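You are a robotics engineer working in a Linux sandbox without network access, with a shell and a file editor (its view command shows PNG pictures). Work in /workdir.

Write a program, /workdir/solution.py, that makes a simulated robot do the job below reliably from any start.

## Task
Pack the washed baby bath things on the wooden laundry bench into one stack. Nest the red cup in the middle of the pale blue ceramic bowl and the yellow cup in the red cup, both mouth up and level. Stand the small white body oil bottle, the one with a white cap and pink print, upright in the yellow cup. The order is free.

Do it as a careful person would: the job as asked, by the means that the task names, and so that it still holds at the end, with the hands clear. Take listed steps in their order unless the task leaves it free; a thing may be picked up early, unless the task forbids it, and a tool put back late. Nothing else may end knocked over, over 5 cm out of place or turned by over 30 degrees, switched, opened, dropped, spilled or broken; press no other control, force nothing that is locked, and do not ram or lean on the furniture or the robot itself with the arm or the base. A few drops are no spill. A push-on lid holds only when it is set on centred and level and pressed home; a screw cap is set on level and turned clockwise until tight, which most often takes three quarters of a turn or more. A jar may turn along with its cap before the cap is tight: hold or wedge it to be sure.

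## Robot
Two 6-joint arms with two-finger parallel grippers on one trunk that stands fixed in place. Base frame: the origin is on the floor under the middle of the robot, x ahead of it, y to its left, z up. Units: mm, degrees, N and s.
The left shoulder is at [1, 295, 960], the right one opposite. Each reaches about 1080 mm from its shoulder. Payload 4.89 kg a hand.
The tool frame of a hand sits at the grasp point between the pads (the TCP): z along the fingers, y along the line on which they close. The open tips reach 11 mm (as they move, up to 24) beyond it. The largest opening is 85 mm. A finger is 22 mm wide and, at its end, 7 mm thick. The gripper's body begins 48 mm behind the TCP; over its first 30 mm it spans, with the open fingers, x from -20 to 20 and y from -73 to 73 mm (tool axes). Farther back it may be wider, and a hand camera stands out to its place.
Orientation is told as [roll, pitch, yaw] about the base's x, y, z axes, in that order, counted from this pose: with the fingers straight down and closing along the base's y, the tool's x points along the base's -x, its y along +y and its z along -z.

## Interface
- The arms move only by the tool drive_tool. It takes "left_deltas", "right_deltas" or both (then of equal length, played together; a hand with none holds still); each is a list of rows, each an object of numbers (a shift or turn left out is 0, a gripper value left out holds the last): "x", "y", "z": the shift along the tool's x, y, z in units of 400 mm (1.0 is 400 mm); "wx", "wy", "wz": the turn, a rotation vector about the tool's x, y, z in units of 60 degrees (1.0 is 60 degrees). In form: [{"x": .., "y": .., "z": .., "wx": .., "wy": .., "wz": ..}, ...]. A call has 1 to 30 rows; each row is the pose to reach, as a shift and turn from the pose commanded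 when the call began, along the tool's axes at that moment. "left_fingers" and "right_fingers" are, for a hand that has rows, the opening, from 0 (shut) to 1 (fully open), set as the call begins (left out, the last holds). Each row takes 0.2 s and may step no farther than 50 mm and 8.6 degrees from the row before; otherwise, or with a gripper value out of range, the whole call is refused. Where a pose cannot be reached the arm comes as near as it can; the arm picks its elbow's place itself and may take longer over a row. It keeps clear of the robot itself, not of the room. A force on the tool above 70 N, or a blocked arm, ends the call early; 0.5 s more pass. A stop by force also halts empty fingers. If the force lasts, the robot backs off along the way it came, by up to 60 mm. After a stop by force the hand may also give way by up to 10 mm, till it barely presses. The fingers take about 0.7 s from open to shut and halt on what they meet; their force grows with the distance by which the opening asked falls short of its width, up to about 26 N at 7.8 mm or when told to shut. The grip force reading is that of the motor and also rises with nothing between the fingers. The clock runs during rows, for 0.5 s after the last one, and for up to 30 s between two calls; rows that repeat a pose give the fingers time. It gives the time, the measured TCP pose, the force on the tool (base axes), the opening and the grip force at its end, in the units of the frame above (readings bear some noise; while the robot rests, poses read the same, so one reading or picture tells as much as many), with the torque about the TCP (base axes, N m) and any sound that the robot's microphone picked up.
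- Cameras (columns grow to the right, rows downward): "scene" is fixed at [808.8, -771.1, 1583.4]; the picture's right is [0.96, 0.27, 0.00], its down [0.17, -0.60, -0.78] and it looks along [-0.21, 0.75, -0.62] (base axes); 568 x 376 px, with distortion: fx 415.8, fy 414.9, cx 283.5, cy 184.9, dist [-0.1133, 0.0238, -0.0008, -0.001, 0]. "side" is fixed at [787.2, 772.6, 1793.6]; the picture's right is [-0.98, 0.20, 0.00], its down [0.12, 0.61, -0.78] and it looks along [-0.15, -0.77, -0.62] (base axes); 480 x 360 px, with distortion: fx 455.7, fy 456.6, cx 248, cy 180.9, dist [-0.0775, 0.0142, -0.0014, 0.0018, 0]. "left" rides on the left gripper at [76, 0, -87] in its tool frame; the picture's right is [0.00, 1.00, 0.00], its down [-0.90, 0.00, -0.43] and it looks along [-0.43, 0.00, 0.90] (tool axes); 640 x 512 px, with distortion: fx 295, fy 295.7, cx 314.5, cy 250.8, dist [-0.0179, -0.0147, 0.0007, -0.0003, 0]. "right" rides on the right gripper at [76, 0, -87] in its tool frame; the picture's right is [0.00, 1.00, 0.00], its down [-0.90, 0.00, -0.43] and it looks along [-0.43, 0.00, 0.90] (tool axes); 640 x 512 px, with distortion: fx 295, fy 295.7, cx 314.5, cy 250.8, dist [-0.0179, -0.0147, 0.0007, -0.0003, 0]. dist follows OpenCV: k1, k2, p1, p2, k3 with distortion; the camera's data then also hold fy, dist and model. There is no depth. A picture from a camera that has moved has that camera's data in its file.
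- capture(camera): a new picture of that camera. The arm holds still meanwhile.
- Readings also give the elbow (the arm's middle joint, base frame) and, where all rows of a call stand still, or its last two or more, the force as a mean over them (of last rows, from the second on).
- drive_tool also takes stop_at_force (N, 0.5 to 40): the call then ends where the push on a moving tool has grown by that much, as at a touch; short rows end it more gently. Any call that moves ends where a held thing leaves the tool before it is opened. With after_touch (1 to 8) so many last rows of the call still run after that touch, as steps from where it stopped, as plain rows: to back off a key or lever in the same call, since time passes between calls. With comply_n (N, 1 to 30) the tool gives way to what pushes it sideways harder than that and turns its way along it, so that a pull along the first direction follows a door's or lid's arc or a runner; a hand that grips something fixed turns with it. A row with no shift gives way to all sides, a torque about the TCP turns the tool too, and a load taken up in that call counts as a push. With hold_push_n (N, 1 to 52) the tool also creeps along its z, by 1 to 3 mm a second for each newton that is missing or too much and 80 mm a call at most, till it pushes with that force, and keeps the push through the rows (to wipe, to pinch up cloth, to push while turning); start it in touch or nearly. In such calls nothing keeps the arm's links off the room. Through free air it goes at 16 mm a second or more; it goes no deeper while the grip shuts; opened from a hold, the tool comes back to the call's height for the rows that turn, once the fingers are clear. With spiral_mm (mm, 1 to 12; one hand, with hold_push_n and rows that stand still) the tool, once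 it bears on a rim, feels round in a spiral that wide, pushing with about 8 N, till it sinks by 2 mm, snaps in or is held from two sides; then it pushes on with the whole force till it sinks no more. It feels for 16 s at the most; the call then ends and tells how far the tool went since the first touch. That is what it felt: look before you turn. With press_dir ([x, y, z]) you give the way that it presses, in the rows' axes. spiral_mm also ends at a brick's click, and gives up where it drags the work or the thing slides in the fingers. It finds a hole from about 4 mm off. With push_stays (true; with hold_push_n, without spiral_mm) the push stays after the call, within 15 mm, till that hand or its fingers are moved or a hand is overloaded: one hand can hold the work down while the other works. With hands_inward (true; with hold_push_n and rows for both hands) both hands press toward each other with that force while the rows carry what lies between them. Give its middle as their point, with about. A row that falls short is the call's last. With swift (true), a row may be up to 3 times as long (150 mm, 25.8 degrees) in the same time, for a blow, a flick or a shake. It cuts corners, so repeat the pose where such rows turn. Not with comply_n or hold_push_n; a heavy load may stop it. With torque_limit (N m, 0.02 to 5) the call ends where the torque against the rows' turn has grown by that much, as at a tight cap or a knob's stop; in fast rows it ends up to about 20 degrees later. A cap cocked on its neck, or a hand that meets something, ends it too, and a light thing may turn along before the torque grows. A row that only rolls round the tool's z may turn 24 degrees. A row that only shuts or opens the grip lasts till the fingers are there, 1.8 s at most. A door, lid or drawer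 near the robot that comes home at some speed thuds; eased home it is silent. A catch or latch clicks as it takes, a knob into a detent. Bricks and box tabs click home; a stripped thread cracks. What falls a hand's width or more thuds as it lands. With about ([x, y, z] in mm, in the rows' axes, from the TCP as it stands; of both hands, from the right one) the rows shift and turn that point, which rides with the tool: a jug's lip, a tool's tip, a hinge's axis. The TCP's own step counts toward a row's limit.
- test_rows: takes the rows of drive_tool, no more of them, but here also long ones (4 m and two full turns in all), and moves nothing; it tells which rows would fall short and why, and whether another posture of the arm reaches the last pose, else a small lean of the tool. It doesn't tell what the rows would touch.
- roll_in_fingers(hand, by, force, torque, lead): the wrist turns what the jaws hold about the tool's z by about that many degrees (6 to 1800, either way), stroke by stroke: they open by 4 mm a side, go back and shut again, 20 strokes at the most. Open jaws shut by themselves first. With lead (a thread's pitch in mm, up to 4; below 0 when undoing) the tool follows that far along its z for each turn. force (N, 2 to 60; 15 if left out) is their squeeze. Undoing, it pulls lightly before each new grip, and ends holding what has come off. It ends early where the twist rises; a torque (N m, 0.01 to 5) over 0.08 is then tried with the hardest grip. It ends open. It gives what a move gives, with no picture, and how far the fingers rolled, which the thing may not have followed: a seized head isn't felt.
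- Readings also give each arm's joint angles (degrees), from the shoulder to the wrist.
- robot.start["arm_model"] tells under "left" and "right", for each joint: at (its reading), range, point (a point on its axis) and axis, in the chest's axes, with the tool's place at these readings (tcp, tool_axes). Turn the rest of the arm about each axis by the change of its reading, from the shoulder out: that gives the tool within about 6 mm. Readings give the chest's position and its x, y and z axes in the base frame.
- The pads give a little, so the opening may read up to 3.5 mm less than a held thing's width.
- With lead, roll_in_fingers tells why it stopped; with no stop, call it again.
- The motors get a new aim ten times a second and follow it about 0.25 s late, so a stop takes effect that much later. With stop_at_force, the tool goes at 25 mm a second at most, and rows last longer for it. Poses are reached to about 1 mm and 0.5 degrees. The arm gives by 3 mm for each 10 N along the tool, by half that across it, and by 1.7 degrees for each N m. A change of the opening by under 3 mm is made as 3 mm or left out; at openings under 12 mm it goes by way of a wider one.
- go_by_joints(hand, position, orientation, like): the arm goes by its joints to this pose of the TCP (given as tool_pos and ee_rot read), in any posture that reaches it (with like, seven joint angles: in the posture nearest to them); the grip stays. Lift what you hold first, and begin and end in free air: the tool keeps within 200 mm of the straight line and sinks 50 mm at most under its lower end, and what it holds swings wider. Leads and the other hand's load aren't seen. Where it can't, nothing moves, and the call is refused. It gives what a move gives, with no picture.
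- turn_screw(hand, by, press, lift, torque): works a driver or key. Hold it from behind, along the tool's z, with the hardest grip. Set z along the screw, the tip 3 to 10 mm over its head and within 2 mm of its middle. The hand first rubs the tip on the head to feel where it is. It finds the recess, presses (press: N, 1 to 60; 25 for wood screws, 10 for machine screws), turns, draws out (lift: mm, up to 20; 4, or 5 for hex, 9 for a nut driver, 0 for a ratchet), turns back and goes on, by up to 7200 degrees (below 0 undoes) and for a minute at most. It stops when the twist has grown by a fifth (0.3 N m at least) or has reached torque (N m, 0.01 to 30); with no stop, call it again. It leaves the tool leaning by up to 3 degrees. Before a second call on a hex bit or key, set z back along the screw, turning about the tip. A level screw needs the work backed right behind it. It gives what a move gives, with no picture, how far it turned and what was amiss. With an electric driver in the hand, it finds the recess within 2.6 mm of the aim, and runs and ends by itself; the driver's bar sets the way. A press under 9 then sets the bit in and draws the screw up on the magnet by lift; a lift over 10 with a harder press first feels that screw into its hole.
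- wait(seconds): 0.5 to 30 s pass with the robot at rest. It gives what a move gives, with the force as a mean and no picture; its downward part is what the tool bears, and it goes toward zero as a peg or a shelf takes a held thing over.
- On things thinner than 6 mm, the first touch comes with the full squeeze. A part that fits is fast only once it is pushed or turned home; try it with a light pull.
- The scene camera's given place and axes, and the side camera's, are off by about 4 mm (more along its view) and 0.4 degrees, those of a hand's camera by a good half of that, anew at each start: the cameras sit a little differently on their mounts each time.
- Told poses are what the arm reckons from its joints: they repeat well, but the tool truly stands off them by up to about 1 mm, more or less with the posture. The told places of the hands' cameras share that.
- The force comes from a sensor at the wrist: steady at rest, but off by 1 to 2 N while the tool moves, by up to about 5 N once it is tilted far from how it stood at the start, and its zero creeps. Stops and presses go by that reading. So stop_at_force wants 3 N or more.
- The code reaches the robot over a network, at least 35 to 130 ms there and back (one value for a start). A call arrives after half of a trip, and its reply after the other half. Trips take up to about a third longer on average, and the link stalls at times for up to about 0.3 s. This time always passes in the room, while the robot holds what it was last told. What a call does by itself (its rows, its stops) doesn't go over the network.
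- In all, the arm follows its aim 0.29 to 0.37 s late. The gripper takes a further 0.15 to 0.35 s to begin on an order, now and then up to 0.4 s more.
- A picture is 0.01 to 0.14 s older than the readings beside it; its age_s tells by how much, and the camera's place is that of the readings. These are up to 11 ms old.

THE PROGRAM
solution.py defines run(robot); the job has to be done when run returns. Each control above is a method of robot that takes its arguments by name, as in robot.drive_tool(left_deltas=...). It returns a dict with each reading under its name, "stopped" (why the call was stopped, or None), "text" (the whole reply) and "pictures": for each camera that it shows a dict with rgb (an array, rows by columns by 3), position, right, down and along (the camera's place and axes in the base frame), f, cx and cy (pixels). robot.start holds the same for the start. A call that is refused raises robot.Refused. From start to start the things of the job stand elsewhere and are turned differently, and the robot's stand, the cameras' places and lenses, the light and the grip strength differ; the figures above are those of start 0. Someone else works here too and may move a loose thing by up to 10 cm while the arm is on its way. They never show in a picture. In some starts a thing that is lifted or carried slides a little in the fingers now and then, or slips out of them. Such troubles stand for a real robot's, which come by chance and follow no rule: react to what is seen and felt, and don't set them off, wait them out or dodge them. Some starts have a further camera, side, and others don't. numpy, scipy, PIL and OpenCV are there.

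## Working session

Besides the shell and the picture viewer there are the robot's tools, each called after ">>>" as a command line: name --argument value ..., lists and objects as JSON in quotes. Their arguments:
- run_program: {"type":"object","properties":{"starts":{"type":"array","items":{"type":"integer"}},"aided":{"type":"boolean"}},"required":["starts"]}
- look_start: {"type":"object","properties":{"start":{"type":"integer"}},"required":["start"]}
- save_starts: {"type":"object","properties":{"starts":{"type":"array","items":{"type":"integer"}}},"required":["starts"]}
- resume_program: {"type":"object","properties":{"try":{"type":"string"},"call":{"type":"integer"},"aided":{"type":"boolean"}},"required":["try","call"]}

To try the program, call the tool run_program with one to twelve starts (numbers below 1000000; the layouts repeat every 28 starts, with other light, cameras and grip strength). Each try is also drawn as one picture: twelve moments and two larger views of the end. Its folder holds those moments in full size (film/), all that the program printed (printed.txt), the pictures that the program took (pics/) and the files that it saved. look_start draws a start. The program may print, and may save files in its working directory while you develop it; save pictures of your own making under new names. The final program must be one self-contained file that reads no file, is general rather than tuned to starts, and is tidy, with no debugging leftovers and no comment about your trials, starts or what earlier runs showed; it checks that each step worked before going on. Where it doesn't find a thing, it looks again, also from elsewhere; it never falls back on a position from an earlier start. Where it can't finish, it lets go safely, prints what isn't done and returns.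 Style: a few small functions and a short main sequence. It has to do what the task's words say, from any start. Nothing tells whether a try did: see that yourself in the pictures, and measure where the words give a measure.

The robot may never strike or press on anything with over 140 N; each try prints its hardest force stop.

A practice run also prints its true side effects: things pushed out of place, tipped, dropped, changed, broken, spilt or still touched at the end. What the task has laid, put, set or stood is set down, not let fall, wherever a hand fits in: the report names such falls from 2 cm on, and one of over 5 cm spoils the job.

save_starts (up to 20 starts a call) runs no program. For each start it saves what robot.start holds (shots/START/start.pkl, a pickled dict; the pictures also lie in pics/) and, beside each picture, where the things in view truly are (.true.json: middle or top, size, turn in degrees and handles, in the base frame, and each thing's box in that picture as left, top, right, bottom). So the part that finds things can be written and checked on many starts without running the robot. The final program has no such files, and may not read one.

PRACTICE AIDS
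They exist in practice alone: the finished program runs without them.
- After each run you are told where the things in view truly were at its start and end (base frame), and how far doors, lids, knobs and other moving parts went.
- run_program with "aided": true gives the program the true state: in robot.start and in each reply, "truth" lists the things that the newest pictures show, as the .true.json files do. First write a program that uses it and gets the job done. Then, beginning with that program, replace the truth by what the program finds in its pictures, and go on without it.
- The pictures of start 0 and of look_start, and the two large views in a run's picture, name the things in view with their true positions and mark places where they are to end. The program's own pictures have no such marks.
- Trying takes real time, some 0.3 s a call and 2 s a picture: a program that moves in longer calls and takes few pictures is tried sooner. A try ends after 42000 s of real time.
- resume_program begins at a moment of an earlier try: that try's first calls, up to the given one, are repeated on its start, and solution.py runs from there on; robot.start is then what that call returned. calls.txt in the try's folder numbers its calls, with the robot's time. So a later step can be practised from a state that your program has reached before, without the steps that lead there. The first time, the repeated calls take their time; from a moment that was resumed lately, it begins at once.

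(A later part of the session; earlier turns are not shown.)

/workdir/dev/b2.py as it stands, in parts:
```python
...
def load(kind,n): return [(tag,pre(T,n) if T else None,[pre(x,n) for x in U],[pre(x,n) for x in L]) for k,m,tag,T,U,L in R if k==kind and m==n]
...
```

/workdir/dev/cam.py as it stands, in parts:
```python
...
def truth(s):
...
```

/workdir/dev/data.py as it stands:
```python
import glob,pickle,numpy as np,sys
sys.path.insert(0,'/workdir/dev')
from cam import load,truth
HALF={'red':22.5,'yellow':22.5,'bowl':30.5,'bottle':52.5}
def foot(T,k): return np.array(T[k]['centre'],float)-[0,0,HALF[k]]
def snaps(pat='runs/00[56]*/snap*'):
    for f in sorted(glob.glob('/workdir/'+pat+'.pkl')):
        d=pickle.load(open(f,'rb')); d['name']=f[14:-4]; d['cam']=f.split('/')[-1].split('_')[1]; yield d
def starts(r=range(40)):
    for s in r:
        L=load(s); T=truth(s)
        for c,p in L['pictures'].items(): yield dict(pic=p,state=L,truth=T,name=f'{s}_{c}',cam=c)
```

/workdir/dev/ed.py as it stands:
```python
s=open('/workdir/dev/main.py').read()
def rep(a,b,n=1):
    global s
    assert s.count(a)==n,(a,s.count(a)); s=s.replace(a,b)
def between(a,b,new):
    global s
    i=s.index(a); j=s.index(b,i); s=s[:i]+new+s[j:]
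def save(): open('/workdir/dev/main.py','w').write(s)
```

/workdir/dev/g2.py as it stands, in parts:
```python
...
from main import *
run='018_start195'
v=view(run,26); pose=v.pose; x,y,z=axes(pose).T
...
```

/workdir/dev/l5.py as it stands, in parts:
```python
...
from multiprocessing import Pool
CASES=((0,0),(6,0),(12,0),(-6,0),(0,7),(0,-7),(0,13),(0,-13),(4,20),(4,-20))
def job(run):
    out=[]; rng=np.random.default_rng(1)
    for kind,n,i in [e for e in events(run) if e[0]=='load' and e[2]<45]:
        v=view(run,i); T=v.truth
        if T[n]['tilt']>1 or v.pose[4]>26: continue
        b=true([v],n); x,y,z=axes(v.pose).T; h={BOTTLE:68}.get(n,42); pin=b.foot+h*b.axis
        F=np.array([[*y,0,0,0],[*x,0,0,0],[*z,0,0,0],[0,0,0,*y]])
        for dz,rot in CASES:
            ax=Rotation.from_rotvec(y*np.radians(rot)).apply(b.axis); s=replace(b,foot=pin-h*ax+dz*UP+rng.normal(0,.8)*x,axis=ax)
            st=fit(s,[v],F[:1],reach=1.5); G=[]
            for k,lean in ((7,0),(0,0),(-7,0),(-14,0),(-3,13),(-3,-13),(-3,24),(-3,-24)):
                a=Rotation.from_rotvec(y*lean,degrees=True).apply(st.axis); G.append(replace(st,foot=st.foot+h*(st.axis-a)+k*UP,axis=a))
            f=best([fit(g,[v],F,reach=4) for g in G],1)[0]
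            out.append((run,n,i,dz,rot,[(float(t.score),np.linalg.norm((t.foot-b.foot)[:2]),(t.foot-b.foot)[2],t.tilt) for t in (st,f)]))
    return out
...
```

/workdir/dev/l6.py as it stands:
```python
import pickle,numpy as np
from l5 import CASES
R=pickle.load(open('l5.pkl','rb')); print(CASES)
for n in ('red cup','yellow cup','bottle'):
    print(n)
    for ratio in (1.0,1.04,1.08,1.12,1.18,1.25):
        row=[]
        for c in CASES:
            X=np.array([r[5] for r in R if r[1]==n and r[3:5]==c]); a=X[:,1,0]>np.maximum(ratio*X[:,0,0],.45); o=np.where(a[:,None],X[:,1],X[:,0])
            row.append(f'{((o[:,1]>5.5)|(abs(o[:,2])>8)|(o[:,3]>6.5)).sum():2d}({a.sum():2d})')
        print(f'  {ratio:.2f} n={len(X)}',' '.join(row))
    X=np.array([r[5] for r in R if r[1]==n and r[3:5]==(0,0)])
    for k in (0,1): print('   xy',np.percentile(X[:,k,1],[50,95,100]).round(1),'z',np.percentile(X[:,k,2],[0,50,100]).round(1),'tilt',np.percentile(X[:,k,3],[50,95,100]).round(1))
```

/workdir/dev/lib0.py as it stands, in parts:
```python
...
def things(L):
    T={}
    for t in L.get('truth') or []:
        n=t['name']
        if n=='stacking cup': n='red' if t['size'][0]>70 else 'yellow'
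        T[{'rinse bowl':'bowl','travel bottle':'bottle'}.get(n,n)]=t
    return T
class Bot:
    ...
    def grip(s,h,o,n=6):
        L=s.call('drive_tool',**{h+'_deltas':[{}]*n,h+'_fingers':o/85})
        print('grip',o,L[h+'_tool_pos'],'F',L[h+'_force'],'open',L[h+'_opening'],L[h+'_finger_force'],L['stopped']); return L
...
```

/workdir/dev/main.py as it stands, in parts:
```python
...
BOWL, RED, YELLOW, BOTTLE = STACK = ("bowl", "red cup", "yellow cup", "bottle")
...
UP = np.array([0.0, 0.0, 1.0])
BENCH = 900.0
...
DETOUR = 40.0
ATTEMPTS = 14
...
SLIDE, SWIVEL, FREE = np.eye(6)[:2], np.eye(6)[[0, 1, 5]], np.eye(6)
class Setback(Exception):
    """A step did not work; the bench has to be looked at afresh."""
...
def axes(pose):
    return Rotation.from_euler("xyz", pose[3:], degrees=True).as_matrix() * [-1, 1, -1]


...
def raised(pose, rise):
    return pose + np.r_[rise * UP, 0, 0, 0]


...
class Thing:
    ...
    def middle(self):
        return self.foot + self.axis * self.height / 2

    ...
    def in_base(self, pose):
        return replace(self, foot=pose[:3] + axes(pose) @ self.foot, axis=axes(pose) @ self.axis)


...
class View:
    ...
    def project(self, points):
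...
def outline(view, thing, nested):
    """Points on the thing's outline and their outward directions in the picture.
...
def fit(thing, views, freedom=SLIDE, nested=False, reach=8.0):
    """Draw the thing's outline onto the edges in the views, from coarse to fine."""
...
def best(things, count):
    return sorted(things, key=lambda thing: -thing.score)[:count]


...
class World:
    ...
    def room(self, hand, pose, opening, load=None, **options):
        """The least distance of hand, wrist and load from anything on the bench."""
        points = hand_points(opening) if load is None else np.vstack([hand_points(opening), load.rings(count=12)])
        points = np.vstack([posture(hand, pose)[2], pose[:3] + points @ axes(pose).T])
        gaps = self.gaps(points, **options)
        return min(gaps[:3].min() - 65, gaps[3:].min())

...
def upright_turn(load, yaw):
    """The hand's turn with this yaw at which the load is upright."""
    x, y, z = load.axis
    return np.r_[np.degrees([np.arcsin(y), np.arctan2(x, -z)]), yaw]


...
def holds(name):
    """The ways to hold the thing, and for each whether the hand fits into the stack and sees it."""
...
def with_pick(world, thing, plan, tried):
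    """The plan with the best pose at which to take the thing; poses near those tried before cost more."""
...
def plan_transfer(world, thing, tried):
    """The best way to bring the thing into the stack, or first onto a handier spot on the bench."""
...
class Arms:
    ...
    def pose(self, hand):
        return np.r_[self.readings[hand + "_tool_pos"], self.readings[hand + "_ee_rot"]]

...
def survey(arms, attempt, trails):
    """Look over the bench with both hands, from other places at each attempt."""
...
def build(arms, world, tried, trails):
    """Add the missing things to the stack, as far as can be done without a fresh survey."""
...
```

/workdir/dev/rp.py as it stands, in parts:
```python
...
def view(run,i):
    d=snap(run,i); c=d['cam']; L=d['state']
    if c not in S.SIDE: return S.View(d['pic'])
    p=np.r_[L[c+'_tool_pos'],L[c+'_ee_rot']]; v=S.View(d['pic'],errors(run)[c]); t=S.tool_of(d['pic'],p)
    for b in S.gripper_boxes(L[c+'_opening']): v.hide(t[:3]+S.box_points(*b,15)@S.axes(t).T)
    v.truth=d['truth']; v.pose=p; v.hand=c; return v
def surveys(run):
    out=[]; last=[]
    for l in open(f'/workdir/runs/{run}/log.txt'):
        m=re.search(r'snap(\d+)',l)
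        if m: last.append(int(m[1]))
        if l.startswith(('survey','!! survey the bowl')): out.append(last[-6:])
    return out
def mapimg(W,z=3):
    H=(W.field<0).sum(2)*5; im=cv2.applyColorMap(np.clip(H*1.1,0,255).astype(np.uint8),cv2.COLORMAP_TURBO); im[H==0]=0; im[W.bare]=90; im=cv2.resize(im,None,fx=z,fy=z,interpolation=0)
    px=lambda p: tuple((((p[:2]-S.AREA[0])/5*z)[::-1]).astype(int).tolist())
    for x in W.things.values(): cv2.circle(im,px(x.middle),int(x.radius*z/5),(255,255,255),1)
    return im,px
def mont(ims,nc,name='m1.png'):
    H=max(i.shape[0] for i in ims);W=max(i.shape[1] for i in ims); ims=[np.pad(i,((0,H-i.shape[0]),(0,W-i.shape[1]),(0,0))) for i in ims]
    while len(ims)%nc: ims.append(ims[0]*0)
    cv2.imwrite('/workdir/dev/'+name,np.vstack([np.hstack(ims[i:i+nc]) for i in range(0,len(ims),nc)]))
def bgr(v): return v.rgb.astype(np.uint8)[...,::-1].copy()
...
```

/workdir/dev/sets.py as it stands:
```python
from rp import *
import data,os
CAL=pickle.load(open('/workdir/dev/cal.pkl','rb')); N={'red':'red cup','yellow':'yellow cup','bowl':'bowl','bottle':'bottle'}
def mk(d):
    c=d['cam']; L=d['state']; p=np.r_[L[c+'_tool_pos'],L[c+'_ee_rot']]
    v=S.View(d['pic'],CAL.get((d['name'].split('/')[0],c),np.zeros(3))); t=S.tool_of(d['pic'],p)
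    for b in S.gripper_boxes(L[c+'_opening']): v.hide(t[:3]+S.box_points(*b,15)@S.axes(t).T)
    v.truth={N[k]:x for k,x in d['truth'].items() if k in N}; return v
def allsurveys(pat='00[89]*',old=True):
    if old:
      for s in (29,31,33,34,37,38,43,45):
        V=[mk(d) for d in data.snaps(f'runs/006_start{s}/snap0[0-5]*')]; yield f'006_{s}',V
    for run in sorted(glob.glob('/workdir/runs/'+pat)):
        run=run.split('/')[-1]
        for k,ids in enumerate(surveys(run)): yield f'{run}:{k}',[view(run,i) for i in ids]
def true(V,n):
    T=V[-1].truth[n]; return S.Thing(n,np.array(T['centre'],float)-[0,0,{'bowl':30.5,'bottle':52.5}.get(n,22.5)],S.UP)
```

```bash
cd /workdir/dev; cat > g3.py <<'E'
from sets import *
from main import *
ims=[]
for run,i in (('019_start195',14),('019_start195',15),('018_start195',21)):
    v=view(run,i); pose=v.pose; x,y,z=axes(pose).T
    F=np.array([[*y,0,0,0],[*x,0,0,0],[*z,0,0,0],[0,0,0,*y]]); t=true([v],YELLOW); print(v.truth[YELLOW],pose)
    a=best([fit(replace(t,foot=t.foot+r*UP),[v],F,reach=4) for r in (7,0,-7)],1)[0]
    b=best([fit(replace(t,foot=t.foot+r*UP),[v],FREE,reach=4) for r in (7,0,-7)],1)[0]
    for s in (a,b): print(s.middle.round(1),(s.axis@axes(pose)).round(3),round(s.tilt,1),round(s.score,2))
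    im=cv2.resize(bgr(v),None,fx=2,fy=2,interpolation=cv2.INTER_CUBIC)
    for th,c in ((a,(0,0,255)),(b,(0,255,0))):
        for p in v.project(outline(v,th,False)[0]): cv2.circle(im,tuple((p*2+.5).astype(int).tolist()),2,c,-1)
    ims.append(im[350:950,330:930])
mont(ims,3)
E
python g3.py
```

```text
{'name': 'stacking cup', 'centre': [711.0, -28.0, 1020.0], 'size': [64.0, 61.0, 45.0], 'yaw': 87.0, 'tilt': 5, 'foot_top_z': [994.0, 1046.0]} [ 7.0960e+02 -2.6400e+01  1.0406e+03  1.0000e-01  5.0000e-01  1.5200e+01]
[ 709.1  -30.5 1021.5] [ 0.078  0.002 -0.997] 4.0 0.72
[ 710.1  -29.4 1021. ] [ 0.005  0.09  -0.996] 5.1 0.76
{'name': 'stacking cup', 'centre': [712.0, -24.0, 1011.0], 'size': [64.0, 61.0, 45.0], 'yaw': 88.0, 'tilt': 7, 'foot_top_z': [984.0, 1039.0]} [ 7.1180e+02 -2.1100e+01  1.0311e+03 -1.0000e-01  4.3000e+00  1.5200e+01]
[ 710.2  -25.6 1012.2] [ 0.076 -0.002 -0.997] 0.0 0.74
[ 711.   -24.4 1011.9] [ 0.003  0.099 -0.995] 7.1 0.78
{'name': 'stacking cup', 'centre': [710.0, -22.0, 1018.0], 'size': [64.0, 61.0, 45.0], 'yaw': 87.0, 'tilt': 5, 'foot_top_z': [993.0, 1044.0]} [ 7.0900e+02 -2.4700e+01  1.0426e+03  1.0000e-01 -9.8000e+00  1.4900e+01]
[ 708.5  -22.3 1019.7] [-0.146  0.002 -0.989] 1.4 0.7
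[ 709.2  -23.3 1019.7] [-0.171 -0.095 -0.981] 5.5 0.76
```

View /workdir/dev/m1.png

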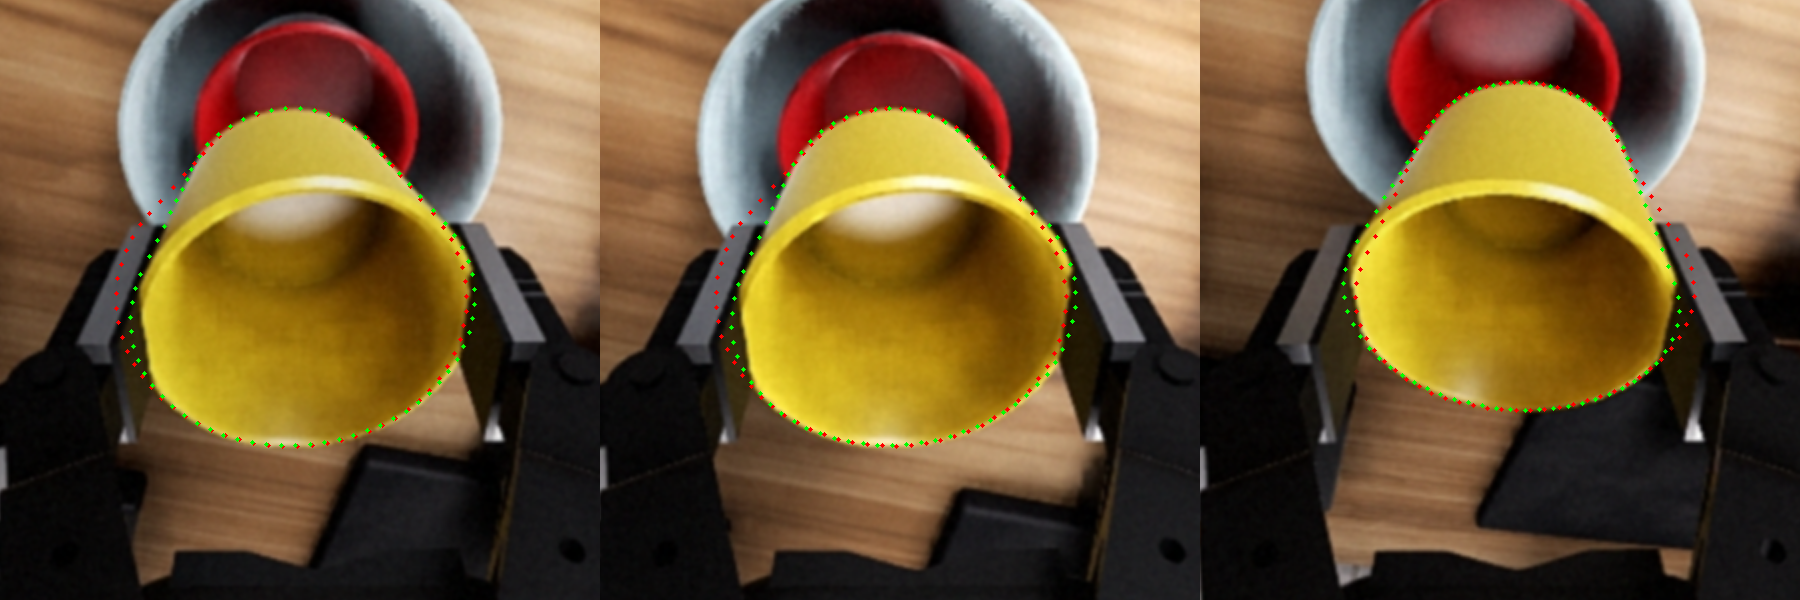

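View /workdir/runs/019_start199/film.png

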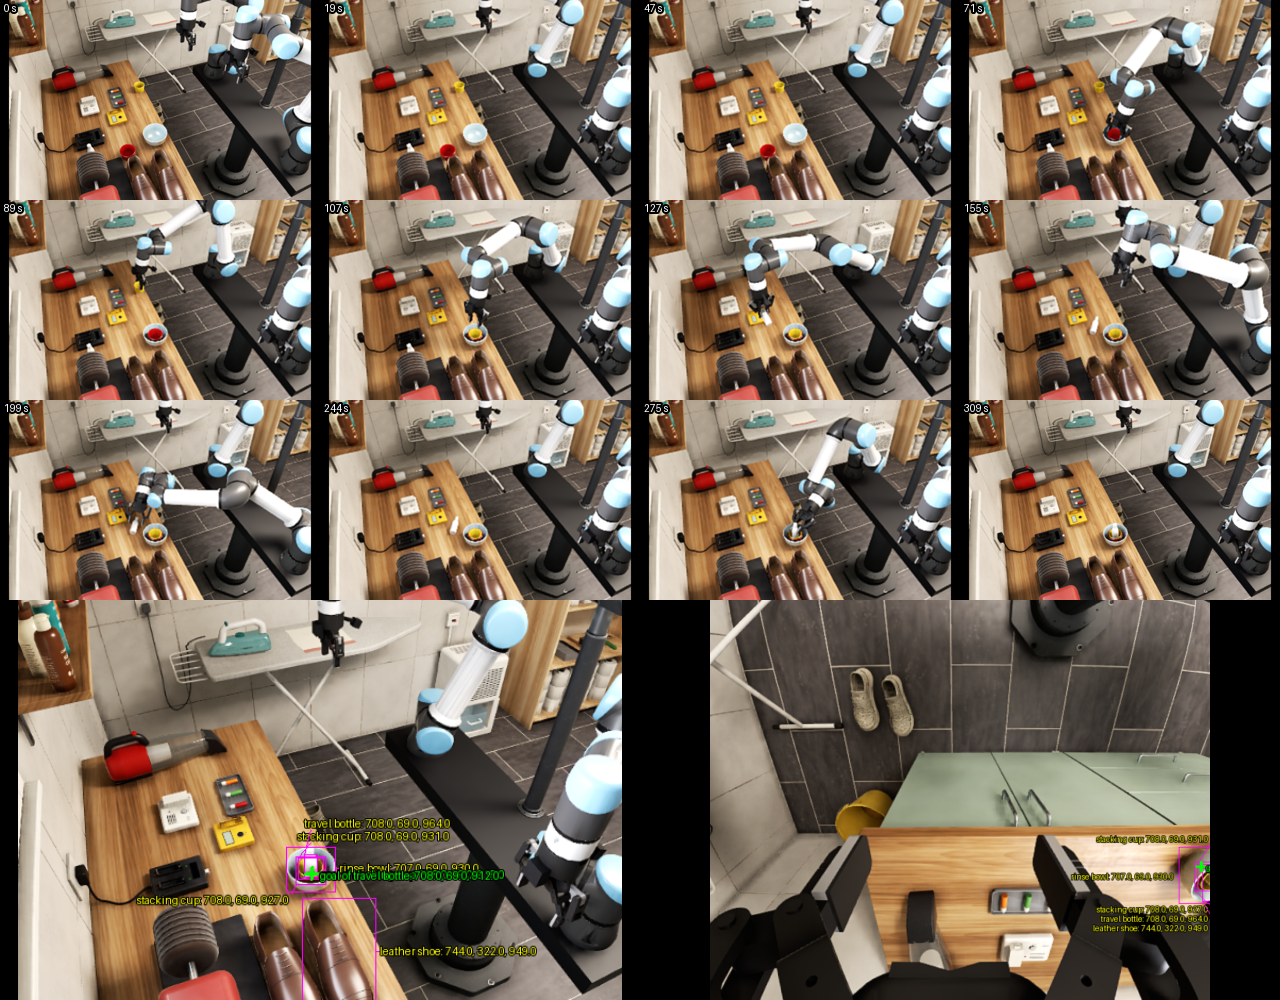

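```bash
cd /workdir/dev; cat t20.py; cat t16.py; grep -H "plan_transfer ('bottle" ../runs/*_start{31,115,171,143,199}/log.txt 2>/dev/null | cut -c1-220
```

```text
from sets import *
import sys
run,k=sys.argv[1].split(':'); run=run.replace('_','_start'); V=[view(run,i) for i in surveys(run)[int(k)]]
class A:
    def __init__(s): s.V=list(V)
    def move(s,*a): pass
    def park(s,*a): pass
    def look(s,h): return s.V.pop(0)
T0=snap(run,5)['truth']; T=V[-1].truth
trails={n:[np.array(T0[n]['centre']),np.array(T['bowl']['centre'])] for n in S.STACK[1:] if np.abs(np.subtract(T0[n]['centre'],T[n]['centre'])).max()>10}
W=S.survey(A(),0,trails); th=W.things[S.STACK[len(W.stacked)]]; print(th, W.free_spots(th))
S.cramped=lambda r:max(18-r,0)**2/8
for h,n in S.holds(th.name):
    p=S.with_pick(W,th,h,[])
    if p.pose is not None:
        print(p.hand,p.grip.height,S.upright_turn(p.load,0)[1].round(),round(p.cost),p.pose.round(),round(W.room(p.hand,p.pose,p.grip.approach,ignore=[th.name],hollow=W.stacked),1),[round(min(S.setting_yaw(W,S.replace(p,spot=s))[0],999)) for s in W.free_spots(th)[:4]])
im,px=mapimg(W,4); cv2.line(im,px(th.foot),px(th.foot+th.axis*th.height),(255,255,255),2); mont([im],1)
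from sets import *
import time,resource,sys
for a in sys.argv[1:]:
    run,k=a.split(':'); run=glob.glob(f'/workdir/runs/{run.replace("_","_start")}')[0].split('/')[-1]; V=[view(run,i) for i in surveys(run)[int(k)]]
    class A:
        def __init__(s): s.V=list(V)
        def move(s,*a): pass
        def park(s,*a): pass
        def look(s,h): return s.V.pop(0)
    T0=snap(run,5)['truth']; T=V[-1].truth
    trails={n:[np.array(T0[n]['centre']),np.array(T['bowl']['centre'])] for n in S.STACK[1:] if np.abs(np.subtract(T0[n]['centre'],T[n]['centre'])).max()>10}
    t=time.time(); W=S.survey(A(),0,trails); t1=time.time()
    print(a,W.stacked,[(n,np.round(x.middle-T[n]['centre']).tolist(),round(x.tilt),T[n]['tilt'],round(float(x.score),2)) for n,x in W.things.items()],round(t1-t,1),resource.getrusage(0).ru_maxrss//1024)
    for n in S.STACK[len(W.stacked):]:
        t=time.time()
        try: p=S.plan_transfer(W,W.things[n],[])
        except (S.Setback,KeyError) as e: print('  ',e); break
        print('  ',n,p.hand,round(p.cost,1),np.round(p.pose),p.spot,'grip',p.grip.height,S.upright_turn(p.load,0)[1].round(),round(W.room(p.hand,p.pose,p.grip.approach,ignore=[n],hollow=W.stacked),1),round(time.time()-t,1))
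        W.things[n]=S.Thing(n,S.target(W,S.replace(p,spot=None)),S.UP); W.stacked.append(n)
../runs/010_start115/log.txt:plan_transfer ('bottle', 'left', 18.5, [-0.0, -45.0, -10.0], None, 'room', 16.2)
../runs/010_start115/log.txt:plan_transfer ('bottle', 'left', 43.0, [-0.0, -45.0, -10.0], None, 'room', 17.7)
../runs/010_start115/log.txt:plan_transfer ('bottle', 'left', 66.2, [0.0, -45.0, -40.0], None, 'room', -1.1)
../runs/016_start171/log.txt:plan_transfer ('bottle', 'left', 8.8, [1017.0, 68.0, 974.0, -0.0, -45.0, -10.0], None, 'grip', 68, -45.0, 'room', 21.8)
../runs/019_start199/log.txt:plan_transfer ('bottle', 'right', 111.9, [1010.0, 53.0, 964.0, -0.0, -60.0, 40.0], array([782.5, -57.5, 900. ]), 'grip', 55, -60.0, 'room', 5.0)
../runs/019_start199/log.txt:plan_transfer ('bottle', 'left', 56.8, [764.0, -72.0, 920.0, 17.0, 54.0, -107.0], None, 'grip', 68, -35.0, 'room', -1.8)
../runs/019_start199/log.txt:plan_transfer ('bottle', 'right', 47.0, [766.0, -70.0, 923.0, 0.0, 25.0, -121.0], None, 'grip', 68, -65.0, 'room', 2.2)
```

```bash
cd /workdir/dev; cat > t21.py <<'E'
from sets import *
import sys
run,k=sys.argv[1].split(':'); run=run.replace('_','_start'); V=[view(run,i) for i in surveys(run)[int(k)]]
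class A:
    def __init__(s): s.V=list(V)
    def move(s,*a): pass
    def park(s,*a): pass
    def look(s,h): return s.V.pop(0)
W=S.survey(A(),0,{}); n=sys.argv[2]
for m in S.STACK[1:S.STACK.index(n)]:
    W.things[m]=S.Thing(m,W.things[S.STACK[S.STACK.index(m)-1]].foot+4*S.UP,S.UP); W.stacked.append(m)
th=W.things[n]; print(th)
S.cramped=lambda r:max(18-r,0)**2/8
for h,n in S.holds(th.name):
    p=S.with_pick(W,th,h,[])
    if p.pose is not None:
        print(p.hand,p.grip.height,S.upright_turn(p.load,0)[1].round(),round(p.cost),p.pose.round(),[round(W.room(p.hand,S.raised(p.pose,r),p.grip.approach,ignore=[th.name],hollow=W.stacked),1) for r in (0,18,80)])
im,px=mapimg(W,4); mont([im],1)
E
python t21.py 019_199:0 bottle; cp m1.png m2.png; python rp.py 019_start199 2,3,4
```

```text
Thing(name='bottle', foot=array([1021.97547283,   62.57136441,  900.        ]), axis=array([0., 0., 1.]), score=np.float64(0.8369681891871332))
left 68 -65.0 444 [1015.   61.  971.   -0.  -65.   10.] [np.float64(-40.7), np.float64(-33.4), np.float64(-23.9)]
left 68 -55.0 181 [1016.   65.  972.    0.  -55.  -20.] [np.float64(-19.0), np.float64(-14.1), np.float64(-14.1)]
left 68 -45.0 202 [1017.   64.  974.    0.  -45.  -20.] [np.float64(-21.3), np.float64(-21.3), np.float64(-20.3)]
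left 55 -60.0 234 [1007.   57.  964.    0.  -60.   20.] [np.float64(-20.4), np.float64(-2.5), np.float64(8.9)]
right 68 -65.0 124 [1017.   58.  971.   -0.  -65.   40.] [np.float64(-10.7), np.float64(5.6), np.float64(62.4)]
right 55 -60.0 69 [1010.   53.  964.   -0.  -60.   40.] [np.float64(5.0), np.float64(13.7), np.float64(60.6)]
```

View /workdir/dev/m2.png

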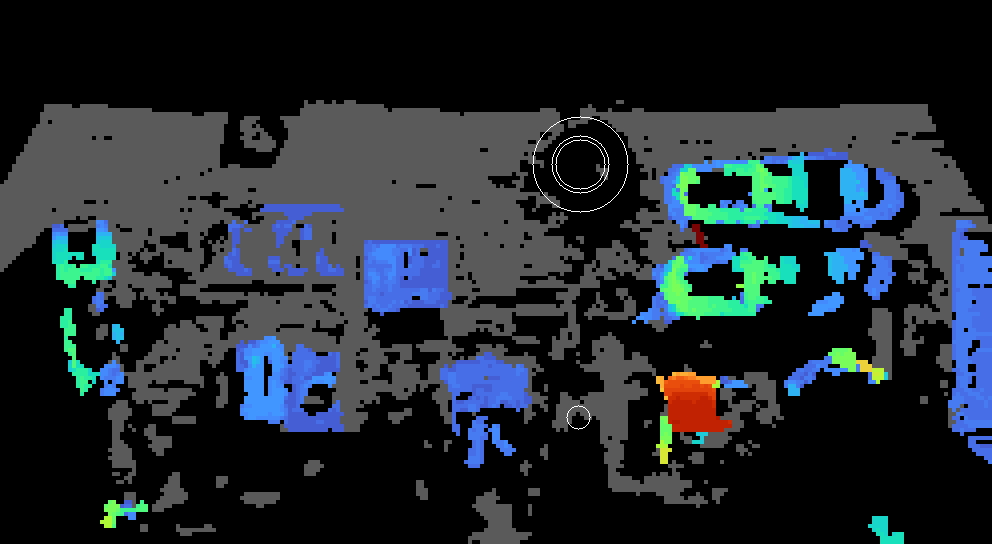

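View /workdir/dev/m1.png

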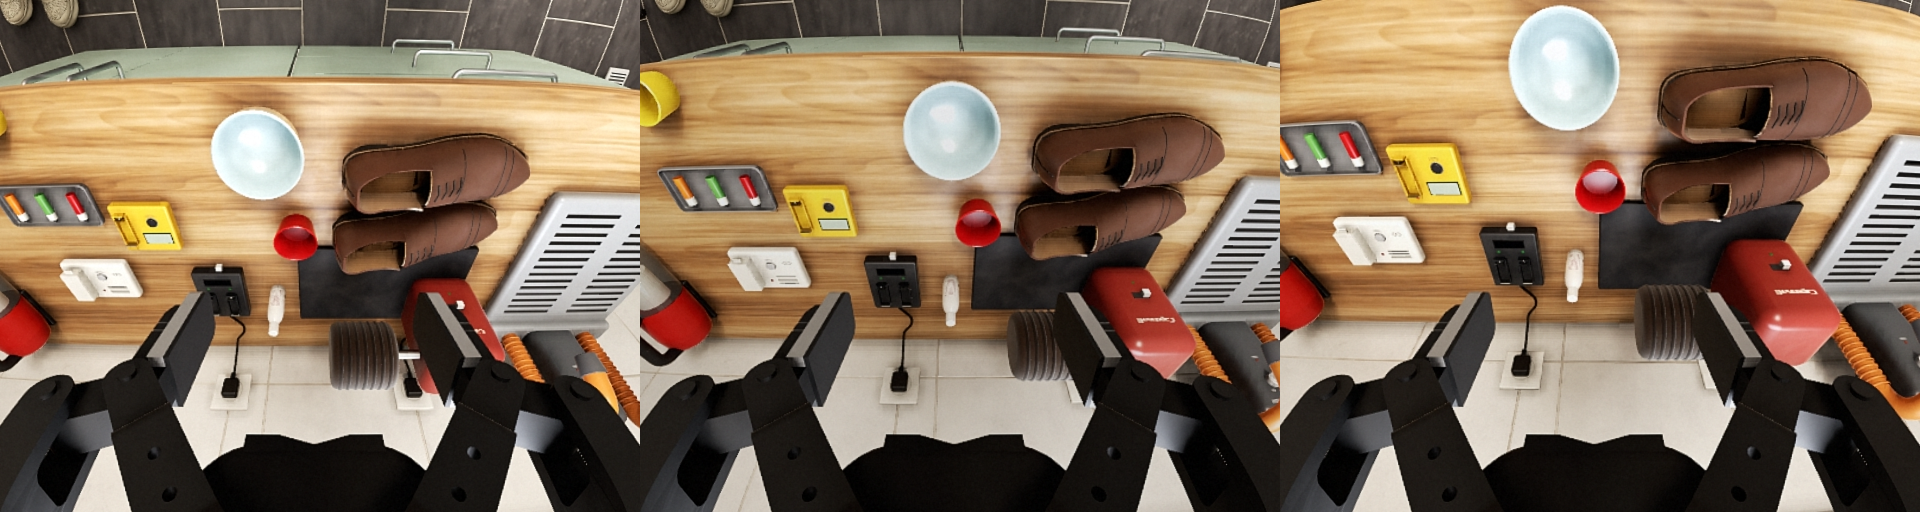

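```bash
cd /workdir/dev; python - <<'E'
s=open('l5.py').read()
s=s.replace("f=best([fit(g,[v],F,reach=4) for g in G],1)[0]","f=best([fit(g,[v],FREE,reach=4) for g in G],1)[0]")
s=s.replace("CASES=((0,0),(6,0),(12,0),(-6,0),(0,7),(0,-7),(0,13),(0,-13),(4,20),(4,-20))","CASES=((0,0),(6,0),(12,0),(0,7),(0,-7),(0,-13),(4,20),(4,-20),(0,107),(6,113))")
s=s.replace("Rotation.from_rotvec(y*np.radians(rot)).apply(b.axis)","Rotation.from_rotvec(y*np.radians(rot) if rot<100 else np.cross(y,UP)*np.radians(rot-100)).apply(b.axis)")
open('l5.py','w').write(s)
E
time python l5.py; python l6.py
```

```text
((0, 0), (6, 0), (12, 0), (0, 7), (0, -7), (0, -13), (4, 20), (4, -20), (0, 107), (6, 113))
red cup
  1.00 n=74  0(70)  0(74)  0(74)  0(74)  0(74)  0(74)  0(74)  0(74)  0(74)  0(74)
  1.04 n=74  0(10)  0(74)  0(74)  0(74)  0(74)  0(74)  0(74)  0(74)  0(74)  0(74)
  1.08 n=74  0( 1)  0(74)  0(74)  3(71)  1(73)  0(74)  0(74)  0(74)  1(73)  0(74)
  1.12 n=74  0( 0)  0(74)  0(74) 10(64)  4(70)  0(74)  0(74)  0(74)  4(70)  0(74)
  1.18 n=74  0( 0)  0(74)  0(74) 16(58) 14(60)  0(74)  0(74)  0(74) 14(60)  0(74)
  1.25 n=74  0( 0)  0(74)  0(74) 32(42) 19(55)  0(74)  0(74)  0(74) 43(31)  0(74)
   xy [0.7 1.6 2.1] z [-0.3 -0.1  0.1] tilt [0. 0. 0.]
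   xy [1.2 2.1 2.7] z [-2.3 -0.4  1.5] tilt [1.  2.2 2.7]
yellow cup
  1.00 n=75  0(63)  0(75)  0(75)  0(75)  1(75)  0(75)  0(75)  0(75)  0(75)  0(75)
  1.04 n=75  0( 9)  0(75)  0(75)  0(75)  2(74)  0(75)  0(75)  0(75)  0(75)  0(75)
  1.08 n=75  0( 1)  0(75)  0(75)  4(71)  3(73)  0(75)  0(75)  0(75)  1(74)  0(75)
  1.12 n=75  0( 1)  0(75)  0(75) 10(65)  4(72)  0(75)  0(75)  0(75)  8(67)  0(75)
  1.18 n=75  0( 0)  0(75)  0(75) 17(58)  5(71)  0(75)  0(75)  0(75) 36(39)  0(75)
  1.25 n=75  0( 0)  0(75)  0(75) 26(49)  5(71)  0(75)  0(75)  0(75) 63(12)  0(75)
   xy [0.6 1.5 3.1] z [-0.1 -0.   0. ] tilt [0. 0. 0.]
   xy [1.5 2.4 3.2] z [-1.6  0.7  2.2] tilt [1.  2.1 3.4]
bottle
  1.00 n=72  1(41)  4(72)  4(72)  3(72)  4(72)  8(72)  2(72)  6(72) 10(72) 25(69)
  1.04 n=72  0(14)  4(72)  4(72)  3(72) 10(64)  9(70)  2(72)  6(72) 10(72) 25(69)
  1.08 n=72  0( 5)  4(72)  4(72)  3(72) 15(58) 14(63)  2(72)  6(72) 10(70) 25(69)
  1.12 n=72  0( 0)  4(72)  4(72)  3(72) 30(42) 23(52)  2(72)  6(72) 10(70) 25(69)
  1.18 n=72  0( 0)  4(69)  4(72)  5(69) 41(31) 33(42)  2(72)  8(70) 11(69) 25(69)
  1.25 n=72  0( 0)  4(59)  5(71) 13(61) 52(20) 40(33)  2(72) 13(65) 11(69) 25(69)
   xy [0.5 1.6 2.2] z [-0. -0.  0.] tilt [0. 0. 0.]
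   xy [ 1.6  3.3 10.5] z [-7.4 -0.9  2.1] tilt [ 1.6  3.9 11.7]
real	2m35.685s
user	5m3.091s
sys	0m3.873s
```

```bash
cd /workdir/dev; python - <<'E'
from ed import rep,between,save
rep('''    freedom = np.array([[*y, 0, 0, 0], [*x, 0, 0, 0], [*z, 0, 0, 0], [0, 0, 0, *y]])
    still, fits = fit(arms.held.load.in_base(pose), [view], freedom[:1], reach=1.5), []
''','''    # A cup is held by its rim and can turn any way; the bottle lies flat between the pads.
    flat = np.array([[*y, 0, 0, 0], [*x, 0, 0, 0], [*z, 0, 0, 0], [0, 0, 0, *y]])
    freedom = flat if arms.held.load.name == BOTTLE else FREE
    still, fits = fit(arms.held.load.in_base(pose), [view], flat[:1], reach=1.5), []
''')
rep('''        gaps = np.minimum(ndimage.map_coordinates(self.field, cells.T, order=1, mode="nearest"), points[:, 2] - BENCH + 4)
''','''        heights = points[:, 2] - BENCH
        gaps = np.minimum(ndimage.map_coordinates(self.field, cells.T, order=1, mode="nearest"), 4 + np.minimum(heights, 4 * heights))
''')
rep('''def plan_transfer(world, thing, tried):
    """The best way to bring the thing into the stack, or first onto a handier spot on the bench."""''','''def plan_transfer(world, thing, tried, limit):
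    """The best way under the cost limit to bring the thing into the stack, or first onto a handier spot."""''')
rep('''    chosen, lowest = None, np.inf
''','''    chosen, lowest = None, limit
''')
rep('''raise Setback(f"there is no room to take the {thing.name}")''','''raise Setback(f"there is too little room to take the {thing.name}")''')
rep('def build(arms, world, tried, trails):','def build(arms, world, tried, trails, limit):')
rep('plan = plan_transfer(world, world.things[name], tried)','plan = plan_transfer(world, world.things[name], tried, limit)')
rep('''            if attempt < ATTEMPTS - 2:
                build(arms, world, tried, trails)''','''            if attempt < ATTEMPTS - 2:
                # An awkward plan is accepted only once further looks have shown nothing better.
                build(arms, world, tried, trails, limit=DETOUR * (1 + 1.5 * attempt))''')
rep('ATTEMPTS = 14','ATTEMPTS = 16')
save()
E
sed -i 's/S.plan_transfer(W,W.things\[n\],\[\])/S.plan_transfer(W,W.things[n],[],np.inf)/' t16.py
grep -h plan_transfer ../runs/01[5-9]_*/log.txt | awk -F, '{print $3}' | sort -n | tail -22 | tr '\n' ' '; grep -H plan_transfer ../runs/01[5-9]_*/log.txt | awk -F, '$3>22' | cut -c9-200
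```

```text
 9.0  9.3  9.8  10.6  10.7  11.0  11.7  12.3  13.0  14.9  15.0  15.0  17.3  18.4  19.3  21.6  22.9  44.5  47.0  47.4  56.8  111.9 015_start154/log.txt:plan_transfer ('red cup', 'right', 22.9, [865.0, 110.0, 945.0, -8.0, -20.0, 60.0], None, 'grip', 45, -20.0, 'room', 8.4)
016_start167/log.txt:plan_transfer ('bottle', 'right', 44.5, [942.0, -252.0, 972.0, 0.0, 55.0, -100.0], None, 'grip', 68, 55.0, 'room', 2.0)
016_start168/log.txt:plan_transfer ('red cup', 'right', 47.4, [952.0, 17.0, 948.0, 0.0, -35.0, 40.0], array([812.5,  27.5, 900. ]), 'grip', 45, -35.0, 'room', 18.4)
019_start199/log.txt:plan_transfer ('bottle', 'right', 111.9, [1010.0, 53.0, 964.0, -0.0, -60.0, 40.0], array([782.5, -57.5, 900. ]), 'grip', 55, -60.0, 'room', 5.0)
019_start199/log.txt:plan_transfer ('bottle', 'left', 56.8, [764.0, -72.0, 920.0, 17.0, 54.0, -107.0], None, 'grip', 68, -35.0, 'room', -1.8)
019_start199/log.txt:plan_transfer ('bottle', 'right', 47.0, [766.0, -70.0, 923.0, 0.0, 25.0, -121.0], None, 'grip', 68, -65.0, 'room', 2.2)
```

```bash
cd /workdir/dev; sed -i 's/limit=DETOUR \* (1 + 1.5 \* attempt)/limit=DETOUR * (1 + attempt)/' main.py; cp main.py main_v9.py; cat drop.py; for r in ../runs/01[34]_*; do echo $r $(tail -1 $r/printed.txt | cut -c1-90); done; cat main.py harness.py drop.py > ../solution.py
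```

```text
# ======== dev: forced drops
import os, re
_n = int(re.findall(r'start(\d+)', os.getcwd())[-1]) if re.findall(r'start(\d+)', os.getcwd()) else None
_p('cwd', os.getcwd())
_place = place; _done = []
def place(arms, world):
    seed = _n if _n is not None else int(abs(arms.robot.start['left_tool_pos'][0] * 10 + arms.robot.start['pictures']['scene']['position'][0] * 10))
    name, off = SCEN[seed % len(SCEN)]; plan = arms.held
    if plan.load.name == name and not _done and plan.spot is None:
        _done.append(1); hand = plan.hand; foot = target(world, plan)
        if off >= 0:
            yaw = setting_yaw(world, plan)[1]
            d = unit((plan.pose[:3] - foot) * [1, 1, 0]) * off
            goal = raised(setting_pose(plan, foot + d, yaw), hover_rise(foot))
        else:
            p0 = upright_turn(plan.load, 0)[1]; opts = []
            for spot, yaw, sg in product(world.free_spots(world.things[name]), range(-150, 151, 30), (1, -1)):
                pitch = p0 + sg * -off
                if abs(pitch) > 84: continue
                for z in (55, 75, 95):
                    g = np.r_[spot + z * UP, 0, pitch, yaw]
                    if reachable(hand, g) and posture(hand, g)[1] < 110 and world.room(hand, g, 85, plan.load, ignore=[name]) > 8: opts.append((z + abs(yaw) / 10, g))
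            if not opts: return _place(arms, world)
            goal = min(opts, key=lambda o: o[0])[1]
        arms.travel(world, hand, goal)
        _p('!! DROP', name, off); arms.held = None
        arms.fingers(hand, min(85, plan.grip.width + 12)); arms.move(hand, raised(arms.pose(hand), 60)); arms.held = plan
        arms.fingers(hand, plan.grip.width - 10)
    return _place(arms, world)
SCEN = [(RED, -80), (RED, 40), (YELLOW, -80), (YELLOW, 40), (BOTTLE, 20), (BOTTLE, 11), (YELLOW, 26), (BOTTLE, 14), (BOTTLE, 62), (RED, 28)]
../runs/013_start130 The stack is complete.
../runs/013_start131 Not done, or not seen to be in place: red cup, yellow cup, bottle
../runs/013_start132 The stack is complete.
../runs/013_start133 Not done, or not seen to be in place: red cup, yellow cup, bottle
../runs/013_start134 Not done, or not seen to be in place: red cup, yellow cup, bottle
../runs/013_start135 The stack is complete.
../runs/013_start136 The stack is complete.
../runs/013_start137 The stack is complete.
../runs/013_start138 Not done, or not seen to be in place: bottle
../runs/013_start139 Not done, or not seen to be in place: red cup, yellow cup, bottle
../runs/014_start131 Not done: at the last look the stack still lacked the red cup, the yellow cup, the bottle.
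../runs/014_start133 The stack is complete.
../runs/014_start134 The stack is complete.
../runs/014_start138 The stack is complete.
../runs/014_start139 Not done: at the last look the stack still lacked the red cup, the yellow cup, the bottle.
../runs/014_start140 The stack is complete.
../runs/014_start142 Not done: at the last look the stack still lacked the yellow cup, the bottle.
../runs/014_start145 The stack is complete.
../runs/014_start146 The stack is complete.
../runs/014_start147 Not done: at the last look the stack still lacked the bottle.
```

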